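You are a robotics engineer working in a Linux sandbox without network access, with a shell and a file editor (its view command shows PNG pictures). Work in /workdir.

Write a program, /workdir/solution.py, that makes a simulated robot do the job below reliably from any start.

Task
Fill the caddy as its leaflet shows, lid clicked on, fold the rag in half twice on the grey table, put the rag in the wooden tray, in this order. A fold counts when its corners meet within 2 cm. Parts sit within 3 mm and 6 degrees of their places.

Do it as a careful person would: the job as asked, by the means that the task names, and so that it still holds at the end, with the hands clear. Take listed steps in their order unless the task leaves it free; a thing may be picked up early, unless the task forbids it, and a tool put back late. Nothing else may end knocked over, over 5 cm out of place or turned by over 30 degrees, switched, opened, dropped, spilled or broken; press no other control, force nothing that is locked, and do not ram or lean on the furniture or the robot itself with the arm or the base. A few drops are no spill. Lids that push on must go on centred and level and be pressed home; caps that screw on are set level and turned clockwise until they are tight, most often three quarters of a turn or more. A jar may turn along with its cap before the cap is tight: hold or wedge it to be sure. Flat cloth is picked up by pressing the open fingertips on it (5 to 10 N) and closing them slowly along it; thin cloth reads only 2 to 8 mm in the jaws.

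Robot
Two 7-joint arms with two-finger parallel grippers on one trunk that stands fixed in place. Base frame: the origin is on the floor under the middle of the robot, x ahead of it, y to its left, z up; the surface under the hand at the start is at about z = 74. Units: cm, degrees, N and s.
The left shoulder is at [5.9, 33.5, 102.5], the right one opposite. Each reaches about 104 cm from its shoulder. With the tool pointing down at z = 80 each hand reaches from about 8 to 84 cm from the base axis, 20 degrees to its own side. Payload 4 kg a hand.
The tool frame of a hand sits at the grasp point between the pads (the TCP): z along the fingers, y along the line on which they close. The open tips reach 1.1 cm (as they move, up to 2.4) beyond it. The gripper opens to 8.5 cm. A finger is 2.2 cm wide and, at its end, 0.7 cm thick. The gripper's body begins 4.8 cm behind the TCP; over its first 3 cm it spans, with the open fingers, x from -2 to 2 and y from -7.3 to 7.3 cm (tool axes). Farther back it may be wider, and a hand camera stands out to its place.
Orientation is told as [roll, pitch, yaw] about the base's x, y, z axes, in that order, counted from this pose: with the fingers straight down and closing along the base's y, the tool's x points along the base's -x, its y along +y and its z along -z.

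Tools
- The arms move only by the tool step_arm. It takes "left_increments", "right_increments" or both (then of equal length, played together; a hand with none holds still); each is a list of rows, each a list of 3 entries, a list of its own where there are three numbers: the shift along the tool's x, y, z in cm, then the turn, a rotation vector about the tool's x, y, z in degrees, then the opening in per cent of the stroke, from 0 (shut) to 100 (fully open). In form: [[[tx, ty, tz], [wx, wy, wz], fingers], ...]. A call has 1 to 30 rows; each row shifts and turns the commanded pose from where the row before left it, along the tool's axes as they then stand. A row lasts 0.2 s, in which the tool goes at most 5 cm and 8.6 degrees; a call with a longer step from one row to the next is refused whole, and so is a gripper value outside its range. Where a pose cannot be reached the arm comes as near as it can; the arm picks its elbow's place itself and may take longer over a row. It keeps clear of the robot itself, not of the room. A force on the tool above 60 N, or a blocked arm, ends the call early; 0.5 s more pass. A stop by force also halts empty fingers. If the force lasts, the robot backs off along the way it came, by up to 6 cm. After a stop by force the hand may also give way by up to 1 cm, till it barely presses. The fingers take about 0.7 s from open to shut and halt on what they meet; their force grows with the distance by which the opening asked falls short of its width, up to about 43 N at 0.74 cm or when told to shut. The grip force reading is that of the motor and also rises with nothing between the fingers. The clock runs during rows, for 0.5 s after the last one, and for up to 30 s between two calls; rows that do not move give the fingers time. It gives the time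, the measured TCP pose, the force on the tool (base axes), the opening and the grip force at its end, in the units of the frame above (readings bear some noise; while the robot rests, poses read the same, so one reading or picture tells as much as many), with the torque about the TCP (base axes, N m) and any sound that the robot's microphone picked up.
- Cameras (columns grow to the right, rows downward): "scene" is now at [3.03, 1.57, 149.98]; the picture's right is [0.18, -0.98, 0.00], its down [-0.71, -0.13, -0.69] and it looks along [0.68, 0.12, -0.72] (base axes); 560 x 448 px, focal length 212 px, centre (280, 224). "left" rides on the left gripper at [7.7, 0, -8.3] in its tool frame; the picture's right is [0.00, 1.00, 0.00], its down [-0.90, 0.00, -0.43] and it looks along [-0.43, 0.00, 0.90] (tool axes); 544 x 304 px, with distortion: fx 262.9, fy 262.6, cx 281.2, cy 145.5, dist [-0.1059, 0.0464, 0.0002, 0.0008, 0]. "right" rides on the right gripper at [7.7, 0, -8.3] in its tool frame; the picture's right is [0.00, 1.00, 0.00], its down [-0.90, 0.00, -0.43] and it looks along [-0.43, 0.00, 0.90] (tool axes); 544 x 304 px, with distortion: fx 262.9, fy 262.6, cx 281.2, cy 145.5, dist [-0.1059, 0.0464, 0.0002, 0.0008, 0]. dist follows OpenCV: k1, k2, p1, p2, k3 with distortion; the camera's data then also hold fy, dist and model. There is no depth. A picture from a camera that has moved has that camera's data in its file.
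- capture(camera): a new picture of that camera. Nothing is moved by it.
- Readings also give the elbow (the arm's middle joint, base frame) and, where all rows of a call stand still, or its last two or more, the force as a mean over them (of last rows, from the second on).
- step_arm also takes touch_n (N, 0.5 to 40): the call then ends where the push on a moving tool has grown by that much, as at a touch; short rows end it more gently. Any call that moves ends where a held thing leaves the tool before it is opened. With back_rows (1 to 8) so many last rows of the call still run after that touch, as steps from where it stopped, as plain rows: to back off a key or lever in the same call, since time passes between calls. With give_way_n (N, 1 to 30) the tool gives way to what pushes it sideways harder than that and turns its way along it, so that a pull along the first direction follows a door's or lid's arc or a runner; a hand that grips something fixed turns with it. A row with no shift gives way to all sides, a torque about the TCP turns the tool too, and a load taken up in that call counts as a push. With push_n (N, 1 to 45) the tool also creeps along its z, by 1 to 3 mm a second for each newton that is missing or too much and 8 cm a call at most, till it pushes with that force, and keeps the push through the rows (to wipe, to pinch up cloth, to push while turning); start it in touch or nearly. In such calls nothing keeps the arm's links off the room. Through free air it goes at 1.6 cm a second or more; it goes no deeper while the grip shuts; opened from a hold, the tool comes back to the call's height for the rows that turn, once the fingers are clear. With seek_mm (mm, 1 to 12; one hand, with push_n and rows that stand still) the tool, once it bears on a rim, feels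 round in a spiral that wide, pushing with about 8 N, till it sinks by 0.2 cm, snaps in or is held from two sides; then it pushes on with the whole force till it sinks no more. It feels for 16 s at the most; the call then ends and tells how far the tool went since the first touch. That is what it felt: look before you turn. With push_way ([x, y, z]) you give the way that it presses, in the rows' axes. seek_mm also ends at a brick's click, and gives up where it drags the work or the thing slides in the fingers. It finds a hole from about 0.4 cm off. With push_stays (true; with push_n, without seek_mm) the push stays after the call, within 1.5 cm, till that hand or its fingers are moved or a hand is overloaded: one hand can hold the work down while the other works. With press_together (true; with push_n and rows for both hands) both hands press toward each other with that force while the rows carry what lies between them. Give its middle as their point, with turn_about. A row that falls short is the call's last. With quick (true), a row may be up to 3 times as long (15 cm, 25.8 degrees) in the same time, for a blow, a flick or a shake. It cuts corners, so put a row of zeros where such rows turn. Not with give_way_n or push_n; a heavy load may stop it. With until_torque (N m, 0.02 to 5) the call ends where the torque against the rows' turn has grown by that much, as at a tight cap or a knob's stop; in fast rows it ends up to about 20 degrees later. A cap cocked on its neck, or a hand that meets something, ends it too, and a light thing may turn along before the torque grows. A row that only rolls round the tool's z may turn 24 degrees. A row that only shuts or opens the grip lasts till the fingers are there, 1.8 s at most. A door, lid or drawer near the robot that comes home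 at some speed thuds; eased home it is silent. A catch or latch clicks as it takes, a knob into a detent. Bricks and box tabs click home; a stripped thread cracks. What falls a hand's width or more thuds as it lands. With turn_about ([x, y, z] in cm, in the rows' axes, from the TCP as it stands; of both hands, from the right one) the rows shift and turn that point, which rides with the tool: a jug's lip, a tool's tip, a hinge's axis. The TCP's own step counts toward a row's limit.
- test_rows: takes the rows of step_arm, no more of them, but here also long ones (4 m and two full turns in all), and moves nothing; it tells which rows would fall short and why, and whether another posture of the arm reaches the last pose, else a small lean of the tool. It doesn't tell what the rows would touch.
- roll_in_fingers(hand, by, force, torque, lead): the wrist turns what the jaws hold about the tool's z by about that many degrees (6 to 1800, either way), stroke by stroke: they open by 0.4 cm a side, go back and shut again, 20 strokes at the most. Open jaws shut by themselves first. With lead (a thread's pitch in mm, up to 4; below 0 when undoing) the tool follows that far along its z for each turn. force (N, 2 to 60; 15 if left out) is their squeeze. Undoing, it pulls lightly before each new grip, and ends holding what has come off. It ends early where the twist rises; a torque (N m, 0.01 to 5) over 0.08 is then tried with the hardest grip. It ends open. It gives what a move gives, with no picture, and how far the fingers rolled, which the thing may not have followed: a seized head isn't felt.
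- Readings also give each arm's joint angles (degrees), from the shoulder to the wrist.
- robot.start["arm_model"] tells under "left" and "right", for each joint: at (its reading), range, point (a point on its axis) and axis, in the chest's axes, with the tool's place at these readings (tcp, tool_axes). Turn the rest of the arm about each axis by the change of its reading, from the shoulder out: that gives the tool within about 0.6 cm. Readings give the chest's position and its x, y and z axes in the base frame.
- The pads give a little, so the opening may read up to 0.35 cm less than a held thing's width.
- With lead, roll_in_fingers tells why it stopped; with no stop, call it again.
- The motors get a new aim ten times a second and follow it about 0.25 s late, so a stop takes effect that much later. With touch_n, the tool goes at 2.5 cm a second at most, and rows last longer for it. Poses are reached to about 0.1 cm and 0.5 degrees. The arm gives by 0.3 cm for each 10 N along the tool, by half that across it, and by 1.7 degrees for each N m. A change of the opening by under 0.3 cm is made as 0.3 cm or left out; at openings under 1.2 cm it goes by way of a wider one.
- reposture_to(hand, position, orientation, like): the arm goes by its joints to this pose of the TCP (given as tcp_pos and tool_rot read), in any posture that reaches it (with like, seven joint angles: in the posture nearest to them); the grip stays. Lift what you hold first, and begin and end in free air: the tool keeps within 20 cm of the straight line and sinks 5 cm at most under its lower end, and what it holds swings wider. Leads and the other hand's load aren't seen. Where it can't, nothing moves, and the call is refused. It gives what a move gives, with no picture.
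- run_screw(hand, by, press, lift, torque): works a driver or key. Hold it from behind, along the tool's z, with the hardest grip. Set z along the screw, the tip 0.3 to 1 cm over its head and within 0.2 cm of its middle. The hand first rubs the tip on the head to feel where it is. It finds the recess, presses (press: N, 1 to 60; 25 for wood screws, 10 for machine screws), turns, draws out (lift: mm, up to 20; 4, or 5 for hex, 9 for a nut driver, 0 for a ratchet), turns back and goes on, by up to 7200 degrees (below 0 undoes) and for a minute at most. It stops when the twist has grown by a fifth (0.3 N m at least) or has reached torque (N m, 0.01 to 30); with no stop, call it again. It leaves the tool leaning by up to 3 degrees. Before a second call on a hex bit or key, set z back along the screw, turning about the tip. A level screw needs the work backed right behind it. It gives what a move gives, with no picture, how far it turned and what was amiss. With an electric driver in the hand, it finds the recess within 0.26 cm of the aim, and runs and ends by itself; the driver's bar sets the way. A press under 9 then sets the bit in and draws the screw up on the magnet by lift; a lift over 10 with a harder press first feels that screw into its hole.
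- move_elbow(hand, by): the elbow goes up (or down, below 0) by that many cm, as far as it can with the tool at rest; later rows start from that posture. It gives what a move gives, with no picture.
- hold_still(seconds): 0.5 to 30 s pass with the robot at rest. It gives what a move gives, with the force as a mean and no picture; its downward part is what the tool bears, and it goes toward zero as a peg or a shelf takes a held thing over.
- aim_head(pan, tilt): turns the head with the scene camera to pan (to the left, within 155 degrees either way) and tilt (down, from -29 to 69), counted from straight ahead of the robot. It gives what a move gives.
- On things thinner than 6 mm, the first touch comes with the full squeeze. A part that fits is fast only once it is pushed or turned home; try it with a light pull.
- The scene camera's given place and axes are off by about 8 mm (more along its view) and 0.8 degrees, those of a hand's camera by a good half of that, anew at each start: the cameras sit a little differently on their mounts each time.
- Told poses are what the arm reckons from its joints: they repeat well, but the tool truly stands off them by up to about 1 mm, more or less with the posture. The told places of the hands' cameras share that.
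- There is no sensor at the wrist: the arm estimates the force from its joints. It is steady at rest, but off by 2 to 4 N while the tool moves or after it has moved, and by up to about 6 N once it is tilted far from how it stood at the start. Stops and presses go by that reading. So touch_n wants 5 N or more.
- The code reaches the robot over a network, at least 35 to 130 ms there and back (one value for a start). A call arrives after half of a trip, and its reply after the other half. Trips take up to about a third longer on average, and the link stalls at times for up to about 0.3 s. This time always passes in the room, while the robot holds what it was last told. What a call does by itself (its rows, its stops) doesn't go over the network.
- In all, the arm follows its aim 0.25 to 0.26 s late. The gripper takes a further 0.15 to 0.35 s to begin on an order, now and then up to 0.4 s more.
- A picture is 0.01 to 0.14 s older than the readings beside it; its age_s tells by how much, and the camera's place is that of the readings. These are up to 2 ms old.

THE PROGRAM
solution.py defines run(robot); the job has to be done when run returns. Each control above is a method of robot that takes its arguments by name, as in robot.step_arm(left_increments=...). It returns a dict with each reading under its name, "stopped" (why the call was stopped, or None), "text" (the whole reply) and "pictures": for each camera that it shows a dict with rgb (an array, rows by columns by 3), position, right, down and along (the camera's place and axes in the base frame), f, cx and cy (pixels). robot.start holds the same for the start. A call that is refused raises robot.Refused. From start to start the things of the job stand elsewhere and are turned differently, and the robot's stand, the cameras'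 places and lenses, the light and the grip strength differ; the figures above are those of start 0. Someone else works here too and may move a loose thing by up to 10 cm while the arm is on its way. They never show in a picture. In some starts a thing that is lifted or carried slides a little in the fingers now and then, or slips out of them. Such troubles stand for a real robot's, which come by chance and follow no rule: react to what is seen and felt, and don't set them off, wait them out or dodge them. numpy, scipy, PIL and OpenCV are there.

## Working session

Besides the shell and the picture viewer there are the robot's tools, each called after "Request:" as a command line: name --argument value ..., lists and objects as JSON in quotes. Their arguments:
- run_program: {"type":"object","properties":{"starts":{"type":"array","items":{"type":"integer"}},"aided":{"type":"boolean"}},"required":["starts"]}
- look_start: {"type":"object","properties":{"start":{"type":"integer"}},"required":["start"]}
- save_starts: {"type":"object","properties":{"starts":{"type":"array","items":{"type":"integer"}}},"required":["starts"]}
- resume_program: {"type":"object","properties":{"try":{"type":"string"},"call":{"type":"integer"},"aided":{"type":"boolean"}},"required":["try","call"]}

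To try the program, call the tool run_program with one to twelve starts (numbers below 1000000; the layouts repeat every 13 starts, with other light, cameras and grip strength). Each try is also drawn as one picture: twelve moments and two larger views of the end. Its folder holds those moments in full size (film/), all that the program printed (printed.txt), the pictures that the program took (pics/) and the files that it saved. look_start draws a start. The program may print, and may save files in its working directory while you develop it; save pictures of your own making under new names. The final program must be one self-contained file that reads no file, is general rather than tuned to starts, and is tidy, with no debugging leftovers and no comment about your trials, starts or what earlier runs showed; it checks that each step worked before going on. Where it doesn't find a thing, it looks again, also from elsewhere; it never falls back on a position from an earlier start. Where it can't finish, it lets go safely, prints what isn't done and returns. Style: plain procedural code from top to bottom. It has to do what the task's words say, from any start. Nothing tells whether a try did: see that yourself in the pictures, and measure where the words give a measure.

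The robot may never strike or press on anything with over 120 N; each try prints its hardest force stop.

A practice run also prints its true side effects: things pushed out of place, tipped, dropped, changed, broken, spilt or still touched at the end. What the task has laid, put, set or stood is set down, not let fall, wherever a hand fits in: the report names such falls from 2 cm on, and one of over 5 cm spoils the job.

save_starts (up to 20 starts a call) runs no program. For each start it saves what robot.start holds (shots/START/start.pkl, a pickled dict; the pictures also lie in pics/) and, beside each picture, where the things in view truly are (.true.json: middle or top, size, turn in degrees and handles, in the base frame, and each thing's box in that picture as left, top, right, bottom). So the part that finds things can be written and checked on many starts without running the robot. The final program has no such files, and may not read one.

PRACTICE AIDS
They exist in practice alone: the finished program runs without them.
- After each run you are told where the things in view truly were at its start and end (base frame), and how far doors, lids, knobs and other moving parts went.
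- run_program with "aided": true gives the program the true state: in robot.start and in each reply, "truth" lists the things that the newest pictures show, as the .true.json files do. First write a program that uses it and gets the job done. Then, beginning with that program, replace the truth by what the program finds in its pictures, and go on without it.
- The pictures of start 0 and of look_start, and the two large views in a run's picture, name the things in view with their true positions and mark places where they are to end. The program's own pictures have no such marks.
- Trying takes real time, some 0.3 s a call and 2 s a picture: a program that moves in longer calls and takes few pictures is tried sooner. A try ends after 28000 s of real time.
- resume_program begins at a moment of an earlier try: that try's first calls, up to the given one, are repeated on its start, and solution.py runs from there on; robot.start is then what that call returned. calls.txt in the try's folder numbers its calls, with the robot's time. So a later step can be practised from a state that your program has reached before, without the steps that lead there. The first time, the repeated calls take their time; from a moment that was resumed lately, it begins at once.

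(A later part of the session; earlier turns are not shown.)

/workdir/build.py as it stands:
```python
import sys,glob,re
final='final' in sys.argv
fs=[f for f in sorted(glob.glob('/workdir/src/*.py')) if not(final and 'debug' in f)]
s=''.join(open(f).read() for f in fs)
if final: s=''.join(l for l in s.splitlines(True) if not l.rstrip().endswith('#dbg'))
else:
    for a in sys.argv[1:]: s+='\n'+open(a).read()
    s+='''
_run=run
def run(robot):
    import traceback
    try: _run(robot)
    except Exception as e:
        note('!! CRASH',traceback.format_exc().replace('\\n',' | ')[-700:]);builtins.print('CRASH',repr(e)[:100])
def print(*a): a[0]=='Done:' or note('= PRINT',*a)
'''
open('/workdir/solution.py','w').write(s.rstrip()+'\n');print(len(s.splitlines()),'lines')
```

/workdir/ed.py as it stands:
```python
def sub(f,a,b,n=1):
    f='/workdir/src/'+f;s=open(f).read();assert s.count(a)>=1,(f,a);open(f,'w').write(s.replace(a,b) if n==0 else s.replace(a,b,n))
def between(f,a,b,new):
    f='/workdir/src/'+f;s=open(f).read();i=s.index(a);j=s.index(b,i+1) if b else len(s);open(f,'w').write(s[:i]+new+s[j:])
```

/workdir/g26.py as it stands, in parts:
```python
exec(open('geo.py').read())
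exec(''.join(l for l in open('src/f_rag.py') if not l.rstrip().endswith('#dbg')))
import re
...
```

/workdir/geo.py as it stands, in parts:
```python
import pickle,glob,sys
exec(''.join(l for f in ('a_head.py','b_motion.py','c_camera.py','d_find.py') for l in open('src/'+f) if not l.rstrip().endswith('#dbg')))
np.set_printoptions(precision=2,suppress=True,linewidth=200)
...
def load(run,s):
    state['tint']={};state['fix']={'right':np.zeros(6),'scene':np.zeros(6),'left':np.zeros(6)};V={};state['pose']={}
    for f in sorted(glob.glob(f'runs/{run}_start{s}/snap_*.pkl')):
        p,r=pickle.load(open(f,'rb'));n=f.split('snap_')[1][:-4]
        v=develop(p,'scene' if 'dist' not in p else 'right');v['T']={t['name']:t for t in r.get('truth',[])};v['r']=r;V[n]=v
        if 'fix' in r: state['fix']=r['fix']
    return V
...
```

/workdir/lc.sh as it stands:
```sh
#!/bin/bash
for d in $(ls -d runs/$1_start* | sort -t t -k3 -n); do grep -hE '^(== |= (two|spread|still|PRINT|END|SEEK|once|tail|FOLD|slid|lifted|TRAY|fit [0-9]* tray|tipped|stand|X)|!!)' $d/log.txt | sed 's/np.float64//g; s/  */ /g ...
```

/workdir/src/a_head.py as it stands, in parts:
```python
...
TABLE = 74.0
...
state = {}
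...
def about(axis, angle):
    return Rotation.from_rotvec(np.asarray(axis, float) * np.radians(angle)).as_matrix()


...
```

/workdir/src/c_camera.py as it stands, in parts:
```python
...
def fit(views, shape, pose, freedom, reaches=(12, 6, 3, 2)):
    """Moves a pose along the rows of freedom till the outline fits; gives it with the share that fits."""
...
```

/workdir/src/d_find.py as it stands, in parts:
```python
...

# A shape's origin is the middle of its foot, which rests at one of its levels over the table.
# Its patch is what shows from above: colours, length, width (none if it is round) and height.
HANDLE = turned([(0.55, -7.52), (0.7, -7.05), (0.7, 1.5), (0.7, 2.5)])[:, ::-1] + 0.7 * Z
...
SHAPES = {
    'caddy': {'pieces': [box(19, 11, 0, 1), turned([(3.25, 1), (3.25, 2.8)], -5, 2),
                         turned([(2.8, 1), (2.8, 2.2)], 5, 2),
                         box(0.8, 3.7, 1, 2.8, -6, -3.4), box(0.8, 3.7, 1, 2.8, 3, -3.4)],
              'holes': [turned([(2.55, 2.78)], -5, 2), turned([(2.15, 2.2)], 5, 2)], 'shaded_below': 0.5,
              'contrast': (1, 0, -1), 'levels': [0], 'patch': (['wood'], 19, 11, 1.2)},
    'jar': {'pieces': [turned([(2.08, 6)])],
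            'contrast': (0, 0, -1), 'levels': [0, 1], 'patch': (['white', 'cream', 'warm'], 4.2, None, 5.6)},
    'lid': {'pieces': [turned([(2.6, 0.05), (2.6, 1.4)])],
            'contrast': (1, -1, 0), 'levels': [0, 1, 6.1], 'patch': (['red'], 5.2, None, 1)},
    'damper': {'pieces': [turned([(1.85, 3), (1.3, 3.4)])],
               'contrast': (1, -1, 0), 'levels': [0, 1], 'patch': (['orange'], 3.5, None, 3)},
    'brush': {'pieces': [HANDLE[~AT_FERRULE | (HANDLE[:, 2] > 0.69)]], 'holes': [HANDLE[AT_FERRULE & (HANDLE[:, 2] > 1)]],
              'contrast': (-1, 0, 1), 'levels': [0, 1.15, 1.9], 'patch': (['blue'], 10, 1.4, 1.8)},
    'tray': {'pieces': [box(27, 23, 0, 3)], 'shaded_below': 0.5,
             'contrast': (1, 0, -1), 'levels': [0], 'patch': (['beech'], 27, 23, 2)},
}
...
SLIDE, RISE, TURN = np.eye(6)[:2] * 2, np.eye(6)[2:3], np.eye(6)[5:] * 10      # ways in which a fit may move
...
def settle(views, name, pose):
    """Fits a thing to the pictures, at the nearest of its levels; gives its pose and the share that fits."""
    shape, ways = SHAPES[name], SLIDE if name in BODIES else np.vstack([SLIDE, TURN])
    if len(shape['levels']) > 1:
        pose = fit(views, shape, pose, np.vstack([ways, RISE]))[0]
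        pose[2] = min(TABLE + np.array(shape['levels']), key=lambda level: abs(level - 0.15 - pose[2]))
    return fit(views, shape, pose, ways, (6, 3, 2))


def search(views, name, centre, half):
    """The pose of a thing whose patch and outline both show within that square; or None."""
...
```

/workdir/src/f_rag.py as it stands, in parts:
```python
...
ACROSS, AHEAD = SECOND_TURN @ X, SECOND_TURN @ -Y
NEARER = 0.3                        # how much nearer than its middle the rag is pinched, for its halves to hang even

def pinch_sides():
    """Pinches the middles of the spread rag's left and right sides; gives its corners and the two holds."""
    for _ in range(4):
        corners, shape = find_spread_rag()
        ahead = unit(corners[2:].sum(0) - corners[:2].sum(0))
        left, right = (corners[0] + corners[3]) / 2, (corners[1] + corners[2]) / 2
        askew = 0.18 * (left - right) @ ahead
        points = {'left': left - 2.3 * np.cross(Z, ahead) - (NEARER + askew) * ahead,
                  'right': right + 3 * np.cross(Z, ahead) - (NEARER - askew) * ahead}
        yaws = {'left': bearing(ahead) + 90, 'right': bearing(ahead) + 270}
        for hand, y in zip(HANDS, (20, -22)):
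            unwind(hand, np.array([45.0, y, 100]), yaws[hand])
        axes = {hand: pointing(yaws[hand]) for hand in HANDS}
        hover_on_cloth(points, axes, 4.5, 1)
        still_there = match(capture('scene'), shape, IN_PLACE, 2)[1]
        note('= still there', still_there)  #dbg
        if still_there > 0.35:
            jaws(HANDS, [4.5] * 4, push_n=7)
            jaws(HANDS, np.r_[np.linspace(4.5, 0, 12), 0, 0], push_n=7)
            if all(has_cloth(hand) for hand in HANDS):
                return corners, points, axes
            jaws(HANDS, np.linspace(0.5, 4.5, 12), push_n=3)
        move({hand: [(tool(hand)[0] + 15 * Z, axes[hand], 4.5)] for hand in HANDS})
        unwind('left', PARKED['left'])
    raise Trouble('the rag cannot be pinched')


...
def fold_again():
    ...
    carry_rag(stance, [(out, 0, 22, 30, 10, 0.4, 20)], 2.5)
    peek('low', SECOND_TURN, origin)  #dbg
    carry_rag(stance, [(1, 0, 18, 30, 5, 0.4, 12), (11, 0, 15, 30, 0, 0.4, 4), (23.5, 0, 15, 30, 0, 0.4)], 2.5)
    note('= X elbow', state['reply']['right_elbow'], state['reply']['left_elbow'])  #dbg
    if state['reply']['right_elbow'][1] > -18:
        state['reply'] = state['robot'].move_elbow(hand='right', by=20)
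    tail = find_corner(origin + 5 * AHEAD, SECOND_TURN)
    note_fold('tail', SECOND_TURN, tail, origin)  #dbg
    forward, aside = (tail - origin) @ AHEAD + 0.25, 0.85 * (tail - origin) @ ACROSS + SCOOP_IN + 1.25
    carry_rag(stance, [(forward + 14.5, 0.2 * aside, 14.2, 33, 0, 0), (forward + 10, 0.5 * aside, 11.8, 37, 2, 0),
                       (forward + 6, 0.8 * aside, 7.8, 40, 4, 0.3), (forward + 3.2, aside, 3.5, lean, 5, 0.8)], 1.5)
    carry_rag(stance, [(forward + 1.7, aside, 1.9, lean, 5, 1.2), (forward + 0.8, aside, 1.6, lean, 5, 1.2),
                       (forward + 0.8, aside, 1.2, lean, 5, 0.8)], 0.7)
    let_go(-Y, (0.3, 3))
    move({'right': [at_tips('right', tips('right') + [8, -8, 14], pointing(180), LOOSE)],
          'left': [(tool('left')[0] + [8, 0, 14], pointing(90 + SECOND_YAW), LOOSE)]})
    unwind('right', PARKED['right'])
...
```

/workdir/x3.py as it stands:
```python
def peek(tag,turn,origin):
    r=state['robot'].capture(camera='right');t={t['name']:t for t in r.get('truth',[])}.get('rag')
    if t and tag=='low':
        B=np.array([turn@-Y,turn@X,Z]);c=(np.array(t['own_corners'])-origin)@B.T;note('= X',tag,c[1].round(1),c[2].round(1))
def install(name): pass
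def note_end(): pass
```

```bash
cd /workdir && python3 - <<'E'
from ed import *
sub('d_find.py',"# A shape's origin is the middle of its foot, which rests at one of its levels over the table.\n","# A shape's origin is the middle of its foot. A part's foot rests at one of its levels: (off the caddy, on it).\n")
sub('d_find.py',"'contrast': (1, 0, -1), 'levels': [0], 'patch': (['wood']","'contrast': (1, 0, -1), 'patch': (['wood']")
sub('d_find.py',"'contrast': (0, 0, -1), 'levels': [0, 1],","'contrast': (0, 0, -1), 'levels': ([0], [1]),")
sub('d_find.py',"'levels': [0, 1, 6.1],","'levels': ([0], [1, 6.1]),")
sub('d_find.py',"'contrast': (1, -1, 0), 'levels': [0, 1],","'contrast': (1, -1, 0), 'levels': ([0], [1]),")
sub('d_find.py',"'levels': [0, 1.15, 1.9],","'levels': ([0, 1.15], [1.9]),")
sub('d_find.py',"'contrast': (1, 0, -1), 'levels': [0], 'patch': (['beech']","'contrast': (1, 0, -1), 'patch': (['beech']")
sub('d_find.py',"""    if len(shape['levels']) > 1:
        pose = fit(views, shape, pose, np.vstack([ways, RISE]))[0]
        pose[2] = min(TABLE + np.array(shape['levels']), key=lambda level: abs(level - 0.15 - pose[2]))
""","""    if 'levels' in shape:
        pose, caddy = fit(views, shape, pose, np.vstack([ways, RISE]))[0], state['pose']['caddy']
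        on_caddy = np.all(np.abs((pose - caddy)[:3] @ about(Z, caddy[5]))[:2] < SHAPES['caddy']['pieces'][0].max(0)[:2])
        pose[2] = min(TABLE + np.array(shape['levels'][int(on_caddy)]), key=lambda level: abs(level - 0.15 - pose[2]))
""")
sub('f_rag.py',"NEARER = 0.3  ","NEARER = 0.45 ")
sub('f_rag.py',"askew = 0.18 *","askew = 0.34 *")
sub('f_rag.py',"forward, aside = (tail - origin) @ AHEAD + 0.25,","forward, aside = 0.65 * (tail - origin) @ AHEAD + 1.85,")
E
grep -n "levels" src/*.py; python3 build.py x3.py && python3 mock2.py 0 2>&1 | tail -3
```

```text
src/d_find.py:3:# A shape's origin is the middle of its foot. A part's foot rests at one of its levels: (off the caddy, on it).
src/d_find.py:14:            'contrast': (0, 0, -1), 'levels': ([0], [1]), 'patch': (['white', 'cream', 'warm'], 4.2, None, 5.6)},
src/d_find.py:16:            'contrast': (1, -1, 0), 'levels': ([0], [1, 6.1]), 'patch': (['red'], 5.2, None, 1)},
src/d_find.py:18:               'contrast': (1, -1, 0), 'levels': ([0], [1]), 'patch': (['orange'], 3.5, None, 3)},
src/d_find.py:20:              'contrast': (-1, 0, 1), 'levels': ([0, 1.15], [1.9]), 'patch': (['blue'], 10, 1.4, 1.8)},
src/d_find.py:98:    """Fits a thing to the pictures, at the nearest of its levels; gives its pose and the share that fits."""
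src/d_find.py:100:    if 'levels' in shape:
src/d_find.py:103:        pose[2] = min(TABLE + np.array(shape['levels'][int(on_caddy)]), key=lambda level: abs(level - 0.15 - pose[2]))
1529 lines
!! GAVE UP the rag does not lie folded in the tray
= PRINT Stopped: the rag does not lie folded in the tray. Not done: putting the rag in the tray
mock ok 0 122.7 []
```

Request:
run_program --starts '[216,210,212,91,88,98,215,213]' --aided true

```text
start 216: the program ran to its end; ended at 208 s after 100 calls; force stops 0; side effects: none; picture: runs/050_start216/film.png
truly, at the start (base frame, cm): paste caddy middle [46.1, -33.7, 75.4], turned 92.0 degrees; paste jar middle [72.5, -24.0, 77.0], turned 106.0 degrees; sponge damper middle [58.5, -22.7, 75.7], turned -50.0 degrees; round brush middle [64.3, -35.4, 75.9], turned -94.0 degrees; jar lid middle [85.3, -22.6, 74.7], turned 16.0 degrees; rag middle [56.3, 2.5, 74.1], its own corners [[40.9, 21.4, 74.1], [40.8, -14.8, 74.1], [70.8, -15.8, 74.1], [70.9, 20.4, 74.3]], 100% lying open; grey table top [65.3, 1.0, 74.0], turned -90.0 degrees; wooden tray top [54.3, 36.5, 74.5], turned -90.0 degrees; brush rest middle [64.3, -33.9, 74.9], turned -94.0 degrees; wooden tray middle [54.3, 36.5, 75.5], turned -90.0 degrees; leaflet middle [83.0, 8.5, 87.3], turned -92.0 degrees
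truly, at the end (base frame, cm): paste caddy middle [46.1, -33.7, 75.4], turned 92.0 degrees; paste jar middle [72.5, -24.0, 77.0], turned 106.0 degrees; sponge damper middle [58.5, -22.7, 75.7], turned -50.0 degrees; round brush middle [64.3, -35.4, 75.9], turned -94.0 degrees; jar lid middle [85.3, -22.6, 74.7], turned 16.0 degrees; rag middle [53.5, 38.6, 75.9], its own corners [[44.8, 30.5, 75.7], [58.1, 42.9, 74.7], [45.8, 30.1, 75.6], [44.4, 31.3, 74.6]], 23% lying open; grey table top [65.3, 1.0, 74.0], turned -90.0 degrees; wooden tray top [54.3, 36.5, 74.5], turned -90.0 degrees; brush rest middle [64.3, -33.9, 74.9], turned -94.0 degrees; wooden tray middle [54.3, 36.5, 75.5], turned -90.0 degrees
truly, parts that move: light switch rocker turns from -7 (shut) to 7 (open) degrees: 7 at the start, 7 to 7 on the way, 7 at the end

start 210: the program ran to its end; ended at 209 s after 95 calls; force stops 0; side effects: none; picture: runs/050_start210/film.png
truly, at the start (base frame, cm): paste caddy middle [48.2, -24.1, 75.4], turned -96.0 degrees; paste jar middle [66.5, -21.1, 77.0], turned 37.0 degrees; sponge damper middle [75.7, -18.0, 75.7], turned 22.0 degrees; round brush middle [59.0, -21.1, 75.9], turned -84.0 degrees; jar lid middle [76.2, -33.6, 74.7], turned 78.0 degrees; rag middle [54.5, 4.2, 74.1], its own corners [[40.5, 24.2, 74.1], [37.8, -12.0, 74.1], [67.6, -15.1, 74.1], [70.4, 21.0, 74.3]], 100% lying open; grey table top [65.3, 6.0, 74.0], turned -90.0 degrees; wooden tray top [54.3, 41.5, 74.5], turned -90.0 degrees; wooden tray middle [54.3, 41.5, 75.5], turned -90.0 degrees; brush rest middle [58.6, -19.6, 74.9], turned -84.0 degrees; leaflet middle [84.1, 16.4, 87.3], turned -86.0 degrees
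truly, at the end (base frame, cm): paste caddy middle [48.2, -24.1, 75.4], turned -96.0 degrees; paste jar middle [66.5, -21.1, 77.0], turned 37.0 degrees; sponge damper middle [75.7, -18.0, 75.7], turned 22.0 degrees; round brush middle [59.0, -21.1, 75.9], turned -84.0 degrees; jar lid middle [76.2, -33.6, 74.7], turned 78.0 degrees; rag middle [54.0, 43.5, 75.3], its own corners [[44.1, 36.1, 74.9], [59.9, 48.4, 74.6], [44.2, 35.7, 74.6], [43.0, 37.3, 74.6]], 28% lying open; grey table top [65.3, 6.0, 74.0], turned -90.0 degrees; wooden tray top [54.3, 41.5, 74.5], turned -90.0 degrees; brush rest middle [58.6, -19.6, 74.9], turned -84.0 degrees; wooden tray middle [54.3, 41.5, 75.5], turned -90.0 degrees

start 212: the program ran to its end; ended at 203 s after 94 calls; force stops 0; side effects: none; picture: runs/050_start212/film.png
truly, at the start (base frame, cm): paste caddy middle [37.7, -38.2, 75.4], turned 91.0 degrees; paste jar middle [52.9, -26.2, 77.0], turned 166.0 degrees; sponge damper middle [58.3, -37.6, 75.7], turned -145.0 degrees; round brush middle [50.0, -41.5, 75.9], turned -89.0 degrees; jar lid middle [68.3, -46.8, 74.7], turned -25.0 degrees; rag middle [51.4, -1.0, 74.1], its own corners [[34.8, 16.9, 74.1], [37.0, -19.3, 74.1], [67.1, -18.3, 74.1], [64.8, 17.8, 74.3]], 100% lying open; grey table top [60.3, -4.0, 74.0], turned -90.0 degrees; wooden tray top [49.3, 31.5, 74.5], turned -90.0 degrees; leaflet middle [78.1, 3.1, 87.3], turned -92.0 degrees; brush rest middle [49.8, -40.0, 74.9], turned -89.0 degrees
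truly, at the end (base frame, cm): paste caddy middle [37.7, -38.2, 75.4], turned 91.0 degrees; paste jar middle [52.9, -26.2, 77.0], turned 166.0 degrees; sponge damper middle [58.3, -37.6, 75.7], turned -145.0 degrees; round brush middle [50.0, -41.5, 75.9], turned -89.0 degrees; jar lid middle [68.3, -46.8, 74.7], turned -25.0 degrees; rag middle [49.3, 32.9, 75.6], its own corners [[39.4, 25.8, 74.9], [53.7, 36.3, 74.6], [39.9, 25.5, 74.6], [38.5, 26.8, 74.6]], 25% lying open; grey table top [60.3, -4.0, 74.0], turned -90.0 degrees; wooden tray top [49.3, 31.5, 74.5], turned -90.0 degrees; brush rest middle [49.8, -40.0, 74.9], turned -89.0 degrees; wooden tray middle [49.3, 31.5, 75.5], turned -90.0 degrees

start 91: the program ran to its end; ended at 210 s after 95 calls; force stops 0; side effects: none; picture: runs/050_start91/film.png
truly, at the start (base frame, cm): paste caddy middle [49.2, -24.7, 75.4], turned -88.0 degrees; paste jar middle [71.3, -11.2, 77.0], turned 64.0 degrees; sponge damper middle [70.8, -19.3, 75.7], turned -79.0 degrees; round brush middle [60.2, -26.8, 75.9], turned -76.0 degrees; jar lid middle [80.4, -25.3, 74.7], turned -108.0 degrees; rag middle [59.5, 10.2, 74.1], its own corners [[44.0, 29.0, 74.1], [44.1, -7.2, 74.1], [74.1, -8.0, 74.1], [74.0, 28.2, 74.3]], 100% lying open; grey table top [70.3, 11.0, 74.0], turned -90.0 degrees; wooden tray top [59.3, 46.5, 74.5], turned -90.0 degrees; brush rest middle [59.7, -25.4, 74.9], turned -76.0 degrees; wooden tray middle [59.3, 46.5, 75.5], turned -90.0 degrees; leaflet middle [88.9, 11.3, 87.3], turned -91.0 degrees
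truly, at the end (base frame, cm): paste caddy middle [49.2, -24.7, 75.4], turned -88.0 degrees; paste jar middle [71.3, -11.2, 77.0], turned 64.0 degrees; sponge damper middle [70.8, -19.3, 75.7], turned -79.0 degrees; round brush middle [60.2, -26.8, 75.9], turned -76.0 degrees; jar lid middle [80.4, -25.3, 74.7], turned -108.0 degrees; rag middle [58.4, 46.7, 75.3], its own corners [[49.8, 39.9, 75.1], [50.6, 39.6, 74.6], [49.9, 39.7, 74.7], [49.8, 40.5, 74.9]], 25% lying open; grey table top [70.3, 11.0, 74.0], turned -90.0 degrees; wooden tray top [59.3, 46.4, 74.5], turned -90.0 degrees; brush rest middle [59.7, -25.4, 74.9], turned -76.0 degrees
truly, parts that move: light switch rocker turns from -7 (shut) to 7 (open) degrees: 7 at the start, 7 to 7 on the way, 7 at the end

start 88: the program ran to its end; ended at 214 s after 95 calls; force stops 0; side effects: none; picture: runs/050_start88/film.png
truly, at the start (base frame, cm): paste caddy middle [40.3, -34.6, 75.4], turned -56.0 degrees; paste jar middle [64.2, -27.8, 77.0], turned -100.0 degrees; sponge damper middle [69.5, -37.4, 75.7], turned -107.0 degrees; round brush middle [54.0, -28.5, 75.9], turned -90.0 degrees; jar lid middle [59.9, -37.3, 74.7], turned -167.0 degrees; rag middle [48.5, 6.7, 74.1], its own corners [[32.5, 25.1, 74.1], [33.6, -11.1, 74.1], [63.6, -11.1, 74.1], [62.5, 25.1, 74.3]], 100% lying open; grey table top [60.3, 6.0, 74.0], turned -90.0 degrees; wooden tray top [49.3, 41.5, 74.5], turned -90.0 degrees; brush rest middle [53.8, -27.0, 74.9], turned -90.0 degrees; leaflet middle [77.8, 0.9, 87.3], turned -91.0 degrees
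truly, at the end (base frame, cm): paste caddy middle [40.3, -34.6, 75.4], turned -56.0 degrees; paste jar middle [64.2, -27.8, 77.0], turned -100.0 degrees; sponge damper middle [69.5, -37.4, 75.7], turned -107.0 degrees; round brush middle [54.0, -28.5, 75.9], turned -90.0 degrees; jar lid middle [59.9, -37.3, 74.7], turned -167.0 degrees; rag middle [49.6, 42.8, 75.4], its own corners [[40.0, 35.2, 75.0], [54.5, 45.2, 74.6], [39.9, 35.0, 74.6], [38.9, 36.0, 74.6]], 27% lying open; grey table top [60.3, 6.0, 74.0], turned -90.0 degrees; wooden tray top [49.3, 41.5, 74.5], turned -90.0 degrees; brush rest middle [53.8, -27.0, 74.9], turned -90.0 degrees; wooden tray middle [49.3, 41.5, 75.5], turned -90.0 degrees

start 98: the program ran to its end; ended at 218 s after 100 calls; force stops 0; side effects: none; picture: runs/050_start98/film.png
truly, at the start (base frame, cm): paste caddy middle [42.2, -37.1, 75.4], turned -98.0 degrees; paste jar middle [69.2, -37.2, 77.0], turned -102.0 degrees; sponge damper middle [78.5, -35.5, 75.7], turned 82.0 degrees; round brush middle [60.6, -34.1, 75.9], turned -71.0 degrees; jar lid middle [68.1, -47.2, 74.7], turned -97.0 degrees; rag middle [50.2, -5.3, 74.1], its own corners [[36.8, 15.0, 74.1], [33.0, -21.0, 74.1], [62.8, -24.9, 74.1], [66.5, 11.0, 74.3]], 100% lying open; grey table top [60.3, -4.0, 74.0], turned -90.0 degrees; wooden tray top [49.3, 31.5, 74.5], turned -90.0 degrees; brush rest middle [59.9, -32.8, 74.9], turned -71.0 degrees; wooden tray middle [49.3, 31.5, 75.5], turned -90.0 degrees; leaflet middle [77.3, -3.6, 87.3], turned -91.0 degrees
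truly, at the end (base frame, cm): paste caddy middle [42.2, -37.1, 75.4], turned -98.0 degrees; paste jar middle [69.2, -37.2, 77.0], turned -102.0 degrees; sponge damper middle [78.5, -35.5, 75.7], turned 82.0 degrees; round brush middle [60.6, -34.1, 75.9], turned -71.0 degrees; jar lid middle [68.1, -47.2, 74.7], turned -97.0 degrees; rag middle [48.2, 31.7, 75.1], its own corners [[39.2, 25.1, 74.9], [40.4, 24.7, 74.6], [39.7, 25.0, 74.6], [39.6, 25.5, 74.8]], 25% lying open; grey table top [60.3, -4.0, 74.0], turned -90.0 degrees; wooden tray top [49.3, 31.5, 74.5], turned -90.0 degrees; wooden tray middle [49.3, 31.5, 75.5], turned -90.0 degrees; brush rest middle [59.9, -32.8, 74.9], turned -71.0 degrees
truly, parts that move: light switch rocker turns from -7 (shut) to 7 (open) degrees: 7 at the start, 7 to 7 on the way, 7 at the end

start 215: the program ran to its end; ended at 217 s after 100 calls; force stops 0; side effects: none; picture: runs/050_start215/film.png
truly, at the start (base frame, cm): paste caddy middle [42.2, -37.1, 75.4], turned -98.0 degrees; paste jar middle [69.2, -37.2, 77.0], turned -102.0 degrees; sponge damper middle [78.5, -35.5, 75.7], turned 82.0 degrees; round brush middle [60.6, -34.1, 75.9], turned -71.0 degrees; jar lid middle [68.1, -47.2, 74.7], turned -97.0 degrees; rag middle [50.2, -5.3, 74.1], its own corners [[36.8, 15.0, 74.1], [33.0, -21.0, 74.1], [62.8, -24.9, 74.1], [66.5, 11.0, 74.3]], 100% lying open; grey table top [60.3, -4.0, 74.0], turned -90.0 degrees; wooden tray top [49.3, 31.5, 74.5], turned -90.0 degrees; brush rest middle [59.9, -32.8, 74.9], turned -71.0 degrees; wooden tray middle [49.3, 31.5, 75.5], turned -90.0 degrees
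truly, at the end (base frame, cm): paste caddy middle [42.2, -37.1, 75.4], turned -98.0 degrees; paste jar middle [69.2, -37.2, 77.0], turned -102.0 degrees; sponge damper middle [78.5, -35.5, 75.7], turned 82.0 degrees; round brush middle [60.6, -34.1, 75.9], turned -71.0 degrees; jar lid middle [68.1, -47.2, 74.7], turned -97.0 degrees; rag middle [49.3, 32.1, 75.0], its own corners [[40.8, 24.8, 75.1], [40.7, 25.0, 74.6], [40.1, 25.3, 74.7], [41.5, 25.3, 74.9]], 27% lying open; grey table top [60.3, -4.0, 74.0], turned -90.0 degrees; wooden tray top [49.3, 31.5, 74.5], turned -90.0 degrees; wooden tray middle [49.3, 31.5, 75.5], turned -90.0 degrees; brush rest middle [59.9, -32.8, 74.9], turned -71.0 degrees
truly, parts that move: light switch rocker turns from -7 (shut) to 7 (open) degrees: 7 at the start, 7 to 7 on the way, 7 at the end

start 213: the program ran to its end; ended at 209 s after 94 calls; force stops 0; side effects: none; picture: runs/050_start213/film.png
truly, at the start (base frame, cm): paste caddy middle [40.8, -48.3, 75.4], turned -2.0 degrees; paste jar middle [63.2, -32.7, 77.0], turned -65.0 degrees; sponge damper middle [71.5, -43.0, 75.7], turned 75.0 degrees; round brush middle [56.3, -37.5, 75.9], turned -87.0 degrees; jar lid middle [55.1, -50.5, 74.7], turned -12.0 degrees; rag middle [49.8, -7.5, 74.1], its own corners [[31.1, 8.1, 74.1], [37.9, -27.4, 74.1], [67.5, -22.7, 74.1], [60.8, 12.9, 74.3]], 100% lying open; grey table top [60.3, -4.0, 74.0], turned -90.0 degrees; wooden tray top [49.3, 31.5, 74.5], turned -90.0 degrees; brush rest middle [56.0, -36.0, 74.9], turned -87.0 degrees; wooden tray middle [49.3, 31.5, 75.5], turned -90.0 degrees; leaflet middle [78.2, 7.6, 87.3], turned -88.0 degrees
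truly, at the end (base frame, cm): paste caddy middle [40.8, -48.3, 75.4], turned -2.0 degrees; paste jar middle [63.2, -32.7, 77.0], turned -65.0 degrees; sponge damper middle [71.5, -43.0, 75.7], turned 75.0 degrees; round brush middle [56.3, -37.5, 75.9], turned -87.0 degrees; jar lid middle [55.1, -50.5, 74.7], turned -12.0 degrees; rag middle [48.7, 33.0, 75.6], its own corners [[39.0, 26.2, 74.9], [52.1, 38.5, 75.3], [39.2, 26.0, 74.6], [38.0, 27.3, 74.6]], 26% lying open; grey table top [60.3, -4.0, 74.0], turned -90.0 degrees; wooden tray top [49.3, 31.5, 74.5], turned -90.0 degrees; brush rest middle [56.0, -36.0, 74.9], turned -87.0 degrees; wooden tray middle [49.3, 31.5, 75.5], turned -90.0 degrees
truly, parts that move: light switch rocker turns from -7 (shut) to 7 (open) degrees: 7 at the start, 7 to 7 on the way, 7 at the end
```

```bash
cd /workdir && ./lc.sh 050 170 | grep -E '==|once|tail|FOLD|TRAY|slid|lifted|X low|PRINT' | sed 's/ h [0-9.].*//'
```

```text
== start 88
= once w 0.23 2.37 seen [-0.4 0.1] true [0.1 0.5] 03 [0.5 -0.8] 12 [0.5 3. ]
= X low [-5.2 4. -9.6] [-6.1 0.5 -9.1]
= tail w 0.23 0.23 seen [4.7 -1.9] true [4.5 -0.3] 03 [0.7 -0.5] 12 [-0.3 3.2]
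= FOLD w 2.44 2.37 seen [-0.5 1.3] true [-0.3 1.4] 03 [0.8 -0.8] 12 [-0.3 3.2] top [-0.4 -0.7] MAX 3.2
= slid w 7.75 2.37 seen [0.2 -0.7] true [0.5 0.3] 03 [0.5 -0.8] 12 [-0.2 3.1] top [-0.4 -0.8] MAX 3.1
= lifted w 0.39 0.31 true [10.1 10. ] 03 [1.1 -0.5] 12 [15.3 0.4] top [-8.3 0.2] MAX 23.8
= TRAY w 8.53 2.44 true [-5.8 -3.2] 03 [1.1 -0.8] 12 [14.2 10.7] top [-7.6 -4.8] MAX 18.1
== start 91
= once w 0.2 2.44 seen [-0.7 0. ] true [-0.1 0.6] 03 [-0.4 -0.6] 12 [-0.7 -0.4]
= X low [-6.4 2.8 -9. ] [-8.2 2.8 -9.4]
= tail w 0.2 0.23 seen [5. -1.3] true [5.2 -1.1] 03 [-0.5 -0.3] 12 [0.7 -0.1]
= FOLD w 2.41 2.41 seen [-0. 0.5] true [0. 0.5] 03 [-0.5 -0.6] 12 [0.7 -0.1] top [-0.4 0.5] MAX 1.2
= slid w 7.68 2.41 seen [-0.2 -0. ] true [0.4 0. ] 03 [-0.4 -0.6] 12 [0.6 -0.1] top [-0.6 0.5] MAX 1.1
= lifted w 0.36 0.52 true [6.2 9.8] 03 [-0.1 -0.3] 12 [0.8 -0.1] top [-0.8 0.4] MAX 1.3
= TRAY w 8.52 2.41 true [-9. -6.2] 03 [0. -0.6] 12 [0.7 -0.1] top [-0.5 0.5] MAX 1.2
== start 98
= once w 0.25 2.45 seen [-0.8 0.2] true [-0.1 0.8] 03 [-0.3 -0.7] 12 [-0.7 -0.3]
= X low [-5.9 2.2 -9. ] [-7.4 1.9 -9.4]
= tail w 0.25 0.25 seen [5.1 -1.6] true [5.2 -1.3] 03 [-0.4 -0.4] 12 [0.7 -0.3]
= FOLD w 2.45 2.39 seen [-0.2 0.7] true [-0.1 0.5] 03 [-0.6 -0.5] 12 [0.7 -0.3] top [-0.4 0.4] MAX 1.1
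= slid w 7.72 2.39 seen [-0.1 -0.3] true [0.4 -0.2] 03 [-0.5 -0.5] 12 [0.7 -0.2] top [-0.5 0.5] MAX 1.2
= lifted w 0.43 0.4 true [6.3 9.8] 03 [-0.5 -0.4] 12 [0.8 -0.1] top [-0.8 0.2] MAX 1.4
= TRAY w 8.53 2.45 true [-9.5 -6.4] 03 [-0.4 -0.4] 12 [0.7 -0.3] top [-0.7 0.4] MAX 1.3
== start 210
= once w 0.28 2.41 seen [-0.6 0.5] true [0.3 0.9] 03 [0.6 -0.7] 12 [0.5 2.6]
= X low [-5.4 3.8 -9.9] [-6.1 0.7 -9.3]
= tail w 0.28 0.25 seen [4.3 -2.1] true [4.5 -0.7] 03 [1. -0.5] 12 [-0.6 3.1]
= FOLD w 2.41 2.41 seen [0.3 0.5] true [0.1 1.4] 03 [1. -1.1] 12 [-0.5 3.1] top [-0.2 -0.3] MAX 3.1
= slid w 7.73 2.41 seen [-0.7 -0.2] true [0.6 0.8] 03 [0.7 -0.9] 12 [0.1 3. ] top [-0.5 -0.4] MAX 3.2
= lifted w 0.73 0.36 true [9.8 10.3] 03 [1. -0.5] 12 [15.1 0.7] top [-8.5 0.3] MAX 23.6
= TRAY w 8.51 2.44 true [-6.8 -2. ] 03 [1.1 -1.2] 12 [15.2 13.2] top [-8.3 -5.6] MAX 20.2
== start 212
= once w 0.23 2.38 seen [-0.6 0.2] true [0.1 0.8] 03 [0.6 -0.9] 12 [0.6 3.1]
= X low [-4.7 3.8 -9.9] [-6.1 -0.2 -9. ]
= tail w 0.23 0.23 seen [5.1 -1.8] true [5. 0.] 03 [1. -0.6] 12 [-0.6 3.3]
= FOLD w 2.46 2.42 seen [-0.1 1. ] true [-0.1 1.4] 03 [1. -1.2] 12 [-0.6 3.3] top [-0.1 -1. ] MAX 3.3
= slid w 7.68 2.42 seen [-0.2 -0.7] true [0.5 0.2] 03 [0.7 -1. ] 12 [-0.3 3.3] top [-0.4 -0.9] MAX 3.4
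= lifted w 1.13 0.31 true [9.2 9.6] 03 [1. -0.5] 12 [11.8 -0.4] top [-6.9 0.6] MAX 22.3
= TRAY w 8.46 2.46 true [-5.9 -2.2] 03 [0.9 -1. ] 12 [13.4 11.3] top [-7.7 -4.9] MAX 17.9
== start 213
= once w 0.2 2.44 seen [-0.4 0.5] true [0.1 0.9] 03 [0.6 -1. ] 12 [0.5 3. ]
= X low [-4.6 4.5 -9.6] [-7.1 1.1 -9. ]
= tail w 0.2 0.23 seen [4.8 -2.1] true [4.7 -0.4] 03 [0.9 -0.6] 12 [-0.6 3.4]
= FOLD w 2.41 2.37 seen [0.2 0.5] true [0.3 1.3] 03 [0.9 -1.1] 12 [-0.6 3.3] top [0.5 -1.1] MAX 3.5
= slid w 7.72 2.37 seen [-0.3 0.1] true [0.4 1. ] 03 [0.7 -1. ] 12 [-0.2 3.1] top [-0.5 -0.9] MAX 3.3
= lifted w 0.96 0.33 true [9.1 10. ] 03 [1. -0.7] 12 [12.6 0. ] top [-7.1 0.4] MAX 22.6
= TRAY w 8.52 2.37 true [-7. -3.] 03 [1. -1.1] 12 [12.5 12.9] top [-7. -5.7] MAX 18.0
== start 215
= once w 0.27 2.45 seen [-0.7 0.4] true [-0. 0.8] 03 [-0.5 -0.3] 12 [-0.9 -0.4]
= X low [-5.5 2.8 -9.6] [-7.5 3.2 -10.2]
= tail w 0.27 0.27 seen [4. 0.8] true [3.8 1.4] 03 [-0.5 -0.3] 12 [0.8 -0.4]
= FOLD w 2.35 2.41 seen [-0.4 0.6] true [0.1 0.2] 03 [-0.9 -0.3] 12 [0.8 -0.4] top [0.3 0.2] MAX 1.2
= slid w 7.72 2.41 seen [-0.1 -0.4] true [0.7 -0.4] 03 [-0.8 -0.3] 12 [0.8 -0.5] top [0.3 0.1] MAX 1.3
= lifted w 0.44 0.41 true [6.7 9.7] 03 [-0.9 -0.3] 12 [0.9 -0.2] top [0.2 -0. ] MAX 1.1
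= TRAY w 8.47 2.35 true [-8.5 -7.5] 03 [-0.7 -0.5] 12 [0.6 -0.3] top [0.8 -0.1] MAX 1.4
== start 216
= once w 0.24 2.39 seen [-1. -0.1] true [0.3 0.5] 03 [0.5 -0.7] 12 [0.3 2.9]
= X low [-5.2 4.3 -9.7] [-7. 0.6 -9.4]
= tail w 0.24 0.24 seen [4.5 -2. ] true [4.7 -0.4] 03 [0.8 -0.5] 12 [-0.3 3.2]
= FOLD w 2.44 2.39 seen [0.4 0.3] true [0.3 1.2] 03 [0.5 -0.5] 12 [-0.4 3.2] top [0.3 -0.8] MAX 3.2
= slid w 7.71 2.39 seen [-1.3 -0.1] true [0.6 1. ] 03 [0.2 -0.7] 12 [0.3 3.2] top [-0.7 -0.6] MAX 3.3
= slid w 7.69 2.39 seen [-0.6 0. ] true [0.9 1. ] 03 [0.7 -0.8] 12 [-0.3 3.2] top [-0.5 -0.5] MAX 3.2
= lifted w 1.04 0.32 true [9.6 9.8] 03 [1. -0.5] 12 [11.3 -0.4] top [-6.7 0.7] MAX 22.1
= TRAY w 8.48 2.39 true [-5.9 -3.4] 03 [0.4 -0.8] 12 [11.8 13.2] top [-7.2 -5.9] MAX 18.2
```

```bash
cd /workdir && cat > g34.py <<'E'
import glob,re,pickle,numpy as np
rows=[]
for d in sorted(glob.glob('runs/*_start*')):
    try: log=open(d+'/log.txt').read()
    except: continue
    m=re.search(r"= once .*? 03 \[(.*?)\] 12 \[(.*?)\]",log)
    if not m: continue
    pre=log[:m.start()]
    ps=re.findall(r"\{'push_n': \d+\} \| l \[(.*?)\] \[(.*?)\] F.*?\| r \[(.*?)\] \[(.*?)\]",pre)
    fs=sorted(glob.glob(d+'/snap_*_find_spread_rag.pkl'))
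    if not ps or not fs: continue
    c=None
    for f in fs:
        for t in pickle.load(open(f,'rb'))[1].get('truth',[]):
            if t['name']=='rag': c=np.array(t['own_corners'])
    if c is None: continue
    f=lambda s:np.array(s.split(),float)
    l,r=f(ps[-1][0]),f(ps[-1][2]);a=c[2:].sum(0)-c[:2].sum(0);a[2]=0;a/=np.linalg.norm(a);s=np.cross([0,0,1],a)
    L,R=(c[0]+c[3])/2,(c[1]+c[2])/2
    print(d[5:].ljust(14),'L %5.2f in %4.1f  R %5.2f in %4.1f'%((l-L)@a,-(l-L)@s,(r-R)@a,(r-R)@s),' 03',f(m[1]),' 12',f(m[2]))
E
python3 g34.py | sed 's/  */ /g'
```

```text
036_start52 L 0.01 in 2.5 R -0.14 in 3.5 03 [-0.9 -0.1] 12 [-0.9 -0.5]
036_start55 L 0.11 in 2.5 R 0.01 in 3.3 03 [-0.6 -0.4] 12 [-0.8 -0.4]
036_start58 L 0.09 in 2.7 R 0.09 in 3.4 03 [-0.5 -0.3] 12 [-0.8 -0.3]
036_start61 L 0.09 in 2.9 R 0.08 in 3.1 03 [-0.6 -0.6] 12 [-0.7 -0.5]
037_start52 L -0.04 in 2.6 R -0.37 in 3.5 03 [-0.5 -0.7] 12 [-0.8 -0.3]
037_start53 L -0.04 in 2.9 R -0.43 in 3.2 03 [-0.5 -0.8] 12 [-0.7 -0.3]
037_start55 L 0.17 in 2.4 R -0.29 in 3.3 03 [-0.8 -0.2] 12 [-0.8 -0.3]
037_start56 L -0.13 in 2.6 R -0.42 in 3.3 03 [-0.5 -0.6] 12 [-0.9 -0.4]
037_start62 L 0.09 in 2.7 R -0.28 in 3.3 03 [-0.5 -0.5] 12 [-0.7 -0.4]
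038_start58 L 0.04 in 2.6 R -0.25 in 3.3 03 [-0.5 -0.3] 12 [-1. -0.4]
038_start63 L -0.24 in 2.5 R -0.68 in 3.4 03 [-0.4 -0.3] 12 [-0.8 -0.4]
038_start71 L -0.00 in 2.5 R -0.40 in 3.3 03 [-0.6 -0.5] 12 [-0.9 -0.4]
038_start72 L 0.05 in 2.5 R -0.60 in 3.2 03 [-0.7 -0.3] 12 [-1. -0.9]
038_start73 L -0.01 in 2.6 R -0.65 in 3.4 03 [-0.6 -0.6] 12 [-0.8 -0.4]
038_start74 L 0.13 in 2.6 R -0.27 in 3.2 03 [-0.5 -0.5] 12 [-0.6 -0.5]
039_start67 L 0.12 in 2.8 R -0.22 in 3.3 03 [-0.5 -0.8] 12 [-0.7 -0.5]
039_start70 L 0.01 in 2.5 R -0.33 in 3.3 03 [-0.6 -0.6] 12 [-1. -0.3]
039_start71 L 0.11 in 2.5 R -0.07 in 3.3 03 [-0.6 -0.6] 12 [-0.9 -0.4]
039_start72 L 0.12 in 2.7 R -0.36 in 3.3 03 [-0.5 -0.4] 12 [-0.8 -0.4]
039_start76 L -0.01 in 2.4 R -0.36 in 3.4 03 [-0.5 -0.4] 12 [-0.8 -0.3]
039_start77 L 0.22 in 2.4 R -0.22 in 3.5 03 [-0.5 -0.4] 12 [-0.8 -0.3]
040_start71 L 0.03 in 2.6 R -0.13 in 3.3 03 [-0.5 -0.5] 12 [-0.8 -0.4]
040_start76 L -0.05 in 2.4 R -0.34 in 3.5 03 [-0.5 -0.3] 12 [-0.8 -0.2]
040_start84 L 0.14 in 2.3 R -0.10 in 3.4 03 [-0.5 -0.3] 12 [-0.9 -0.4]
041_start78 L 0.24 in 2.8 R -0.27 in 3.4 03 [-0.6 -0.6] 12 [-0.6 -0.6]
041_start79 L 0.11 in 2.4 R -0.13 in 3.3 03 [-0.5 -0.3] 12 [-0.7 -0.7]
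041_start81 L 0.06 in 2.7 R -0.39 in 3.3 03 [-0.4 -0.8] 12 [-0.7 -0.4]
041_start82 L 0.20 in 2.4 R -0.47 in 3.3 03 [-0.5 -0.7] 12 [-0.9 -0.4]
041_start84 L 0.12 in 2.3 R -0.17 in 3.5 03 [-0.6 -0.4] 12 [-0.9 -0.4]
041_start85 L 0.03 in 2.4 R -0.46 in 3.4 03 [-0.5 -0.4] 12 [-0.9 -0.5]
041_start87 L 0.05 in 2.5 R -0.55 in 3.3 03 [-0.6 -0.3] 12 [-0.9 -0.4]
041_start88 L 0.00 in 2.5 R -0.37 in 3.3 03 [-0.6 -0.4] 12 [-1. -0.5]
042_start45 L -0.14 in 2.6 R -0.27 in 3.4 03 [-0.5 -0.3] 12 [-0.8 -0.3]
042_start77 L 0.23 in 2.5 R -0.22 in 3.5 03 [-0.6 -0.5] 12 [-0.8 -0.3]
042_start83 L -0.12 in 2.4 R -0.44 in 3.4 03 [-0.5 -0.4] 12 [-0.9 -0.5]
042_start84 L 0.14 in 2.4 R -0.19 in 3.5 03 [-0.5 -0.3] 12 [-0.9 -0.2]
042_start87 L -0.19 in 2.6 R -0.31 in 3.3 03 [-0.6 -0.4] 12 [-0.9 -0.5]
042_start88 L -0.12 in 2.6 R -0.26 in 3.3 03 [-0.7 -0.3] 12 [-1. -0.4]
042_start89 L 0.07 in 2.6 R -0.12 in 3.4 03 [-0.6 -0.4] 12 [-0.9 -0.2]
042_start97 L -0.00 in 2.6 R -0.26 in 3.2 03 [-0.5 -0.3] 12 [-0.9 -0.4]
043_start90 L -0.07 in 2.6 R -0.51 in 3.4 03 [-0.6 -0.4] 12 [-0.9 -0.5]
043_start91 L 0.20 in 2.9 R -0.39 in 3.1 03 [ 0. -2.4] 12 [-0.2 -1.7]
043_start92 L 0.15 in 2.5 R -0.33 in 3.3 03 [-0.5 -0.3] 12 [-0.7 -0.3]
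043_start93 L 0.21 in 2.7 R -0.14 in 3.4 03 [-0.5 -0.4] 12 [-0.9 -0.5]
043_start94 L 0.13 in 2.7 R -0.37 in 3.2 03 [-0.8 -0.3] 12 [-0.8 -0.4]
043_start95 L 0.09 in 2.6 R -0.31 in 3.2 03 [-0.5 -0.4] 12 [-0.7 -0.4]
043_start96 L 0.07 in 2.9 R -0.24 in 3.2 03 [-0.4 -0.6] 12 [-0.7 -0.4]
043_start98 L 0.11 in 2.7 R -0.31 in 3.1 03 [-0.2 -0.7] 12 [-0.7 -0.3]
043_start99 L 0.02 in 2.5 R -0.48 in 3.5 03 [-0.7 -0.3] 12 [-0.9 -0.6]
044_start78 L 0.15 in 2.6 R -0.37 in 3.3 03 [-0.8 -0.3] 12 [-0.8 -0.5]
044_start91 L 0.09 in 2.9 R -0.22 in 3.0 03 [-0.4 -0.9] 12 [-0.7 -0.5]
049_start209 L -0.11 in 2.7 R -0.41 in 3.2 03 [-0.6 -0.5] 12 [-0.8 -0.4]
049_start210 L -0.14 in 2.7 R -0.60 in 3.3 03 [-0.6 -0.3] 12 [-0.9 -0.6]
049_start211 L 0.05 in 2.4 R -0.57 in 3.6 03 [-0.5 -0.4] 12 [-0.8 -0.3]
049_start212 L 0.08 in 2.7 R -0.37 in 3.0 03 [-0.5 -0.3] 12 [-1. -0.5]
049_start213 L 0.09 in 2.6 R -0.40 in 3.2 03 [-0.5 -0.5] 12 [-0.8 -0.3]
049_start214 L 0.06 in 2.5 R -0.35 in 3.4 03 [-0.5 -0.5] 12 [-0.9 -0.5]
049_start215 L 0.12 in 2.4 R -0.38 in 3.5 03 [-0.5 -0.3] 12 [-0.7 -0.3]
049_start216 L -0.12 in 2.6 R -0.49 in 3.2 03 [-0.7 -0.2] 12 [-0.9 -0.5]
049_start217 L 0.02 in 2.3 R -0.42 in 3.3 03 [-0.7 -0.3] 12 [-0.9 -0.5]
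050_start210 L -0.09 in 2.8 R -1.10 in 3.5 03 [ 0.6 -0.7] 12 [0.5 2.6]
050_start212 L 0.06 in 2.6 R -0.72 in 3.3 03 [ 0.6 -0.9] 12 [0.6 3.1]
050_start213 L 0.10 in 2.5 R -0.81 in 3.3 03 [ 0.6 -1. ] 12 [0.5 3. ]
050_start215 L 0.06 in 2.5 R -0.55 in 3.3 03 [-0.5 -0.3] 12 [-0.9 -0.4]
050_start216 L -0.16 in 2.6 R -1.06 in 3.2 03 [ 0.5 -0.7] 12 [0.3 2.9]
050_start88 L -0.10 in 2.5 R -0.81 in 3.2 03 [ 0.5 -0.8] 12 [0.5 3. ]
050_start91 L 0.29 in 2.9 R -0.46 in 3.2 03 [-0.4 -0.6] 12 [-0.7 -0.4]
050_start98 L 0.04 in 2.7 R -0.61 in 3.2 03 [-0.3 -0.7] 12 [-0.7 -0.3]
```

```bash
cd /workdir && for r in 040 041 042 043 049 050; do ./lc.sh $r 250 | grep -E 'FOLD' | sed 's/.*MAX//' | tr '\n' ';'; echo; done; for r in 042 043 049 050; do ./lc.sh $r 250 | grep -E 'TRAY' | sed 's/.*MAX//; s/\] \[.*//' | tr '\n' ';'; echo; done
```

```text
 1.0 h 77.1 [-4.83 18.37 15.38 0.94]; 0.8 h 77.0 [-4.57 18.46 15.26 0.94]; 3.0 h 76.5 [-6.19 19.17 16.15 0.9 ];
 0.9 h 76.8 [-4.29 18.45 15.29 0.94]; 0.7 h 76.7 [-5.71 18.39 15.34 0.93]; 1.2 h 76.8 [-4.03 18.61 15.35 0.93]; 0.9 h 76.9 [-5.71 18.33 15.38 0.94]; 2.0 h 76.8 [-4.21 18.81 15.1 0.93]; 1.3 h 77.1 [-6.43 18.51 15.37 0.93]; 1.4 h 76.7 [-6.46 18.39 15.11 0.93]; 1.5 h 76.7 [-5.39 18.19 15.25 0.94];
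 1.1 h 76.8 [-5.93 18.35 15.05 0.95]; 1.0 h 76.7 [-5.04 18.59 15.28 0.94]; 1.3 h 77.0 [-5.29 18.47 15.3 0.94]; 1.0 h 76.8 [-5.19 18.45 15.14 0.94]; 1.2 h 76.8 [-5.6 18.18 15.05 0.95]; 1.1 h 76.7 [-2.53 18.52 15.09 0.95]; 1.2 h 76.7 [-6.34 18.46 15.22 0.93]; 1.1 h 76.7 [-4.93 18.45 15.18 0.94];
 1.4 h 76.7 [-4.7 18.59 15.15 0.94]; 2.2 h 77.0 [-3.95 18.6 15.27 0.93]; 1.1 h 76.7 [-4.76 18.62 15.36 0.94]; 1.0 h 76.8 [-6.23 18.4 15.1 0.95]; 1.5 h 77.0 [-3.95 18.47 15.18 0.95]; 0.8 h 76.9 [-4.84 18.33 15.26 0.94]; 0.8 h 77.0 [-4.29 18.43 15.13 0.94]; 1.0 h 77.0 [-3.75 18.45 15.1 0.94]; 1.3 h 76.8 [-4.64 18.39 15.13 0.94];
 1.2 h 76.7 [-4.82 18.54 15.18 0.94]; 1.6 h 76.6 [-5.36 18.35 14.96 0.93]; 1.1 h 76.6 [-4.24 18.61 15.56 0.94]; 1.4 h 76.7 [-4.7 18.45 15.08 0.93]; 0.8 h 77.1 [-6.44 18.46 15.28 0.94]; 1.2 h 76.8 [-5.36 18.32 15.23 0.94]; 1.3 h 77.0 [-6.55 18.35 15.22 0.95]; 2.0 h 76.5 [-4.9 18.59 15.01 0.93]; 1.1 h 76.9 [-3.75 18.7 15.31 0.94];
 3.2 h 76.5 [-6.65 18.34 16.11 0.93]; 1.2 h 77.1 [-2.25 18.43 15.23 0.94]; 1.1 h 77.1 [-3.81 18.41 15.1 0.94]; 3.1 h 76.4 [-4.97 18.13 15.94 0.93]; 3.3 h 76.2 [-7. 18.11 16.08 0.94]; 3.5 h 76.1 [-5.71 18.19 16.14 0.94]; 1.2 h 76.7 [-3.9 18.56 15.18 0.95]; 3.2 h 76.3 [-5.27 18.06 15.99 0.94];
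 0.7 h 77.5 [-6.02 17.28 15.02 0.87; 1.1 h 77.0 [-4.54 17.87 15.13 0.92; 0.9 h 77.2 [-0.1 17. 14.8 0.92; 0.9 h 77.2 [-3.28 17.51 15.44 0.93; 1.1 h 78.3 [-1.69 17.06 14.91 0.9 ; 1.7 h 77.6 [-0.78 17.28 14.84 0.92; 1.0 h 77.0 [-5.6 17.29 14.93 0.94; 1.1 h 78.0 [-3.07 16.86 15.01 0.9 ;
 1.2 h 76.9 [-4.57 16.84 14.91 0.92; 2.1 h 77.3 [-3.22 17.15 14.97 0.9 ; 1.0 h 77.3 [-7.39 17.86 15.12 0.9 ; 1.1 h 76.9 [-1.83 17.3 14.88 0.93; 1.4 h 77.1 [-3.69 17.41 15.09 0.93; 0.8 h 77.4 [-1.98 17.26 14.96 0.9 ; 0.8 h 77.5 [0.41 17.4 15.4 0.91; 1.0 h 78.4 [-3.21 16.68 14.71 0.89; 1.1 h 77.5 [-2.49 17.42 15.03 0.89;
 1.1 h 77.2 [-6.45 16.98 14.48 0.94; 1.6 h 77.7 [-2.14 17.04 15.49 0.9 ; 1.0 h 77.6 [-5. 17.59 14.62 0.91; 1.4 h 76.8 [-4.28 17.46 14.73 0.94; 0.9 h 77.3 [-7.64 16.9 14.65 0.91; 1.0 h 77.6 [-2.9 17.35 15.42 0.88; 0.9 h 77.2 [-5.75 17.61 15.32 0.89; 2.3 h 76.9 [-3.46 17.69 15.03 0.92; 1.4 h 77.4 [-3.9 16.87 14.87 0.92;
 18.1 h 78.4 [-6.05 17.85 16.52 0.82; 1.2 h 78.4 [-2.64 16.35 15.02 0.9 ; 1.3 h 77.4 [-5.42 16.93 14.73 0.9 ; 20.2 h 78.5 [-7.96 17.62 17.81 0.83; 17.9 h 78.5 [-7.48 17.24 16.23 0.86; 18.0 h 78.3 [-9.57 16.9 15.55 0.87; 1.4 h 77.1 [-1.43 17.9 15.01 0.91; 18.2 h 78.8 [0.9 16.61 16.12 0.84;
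```

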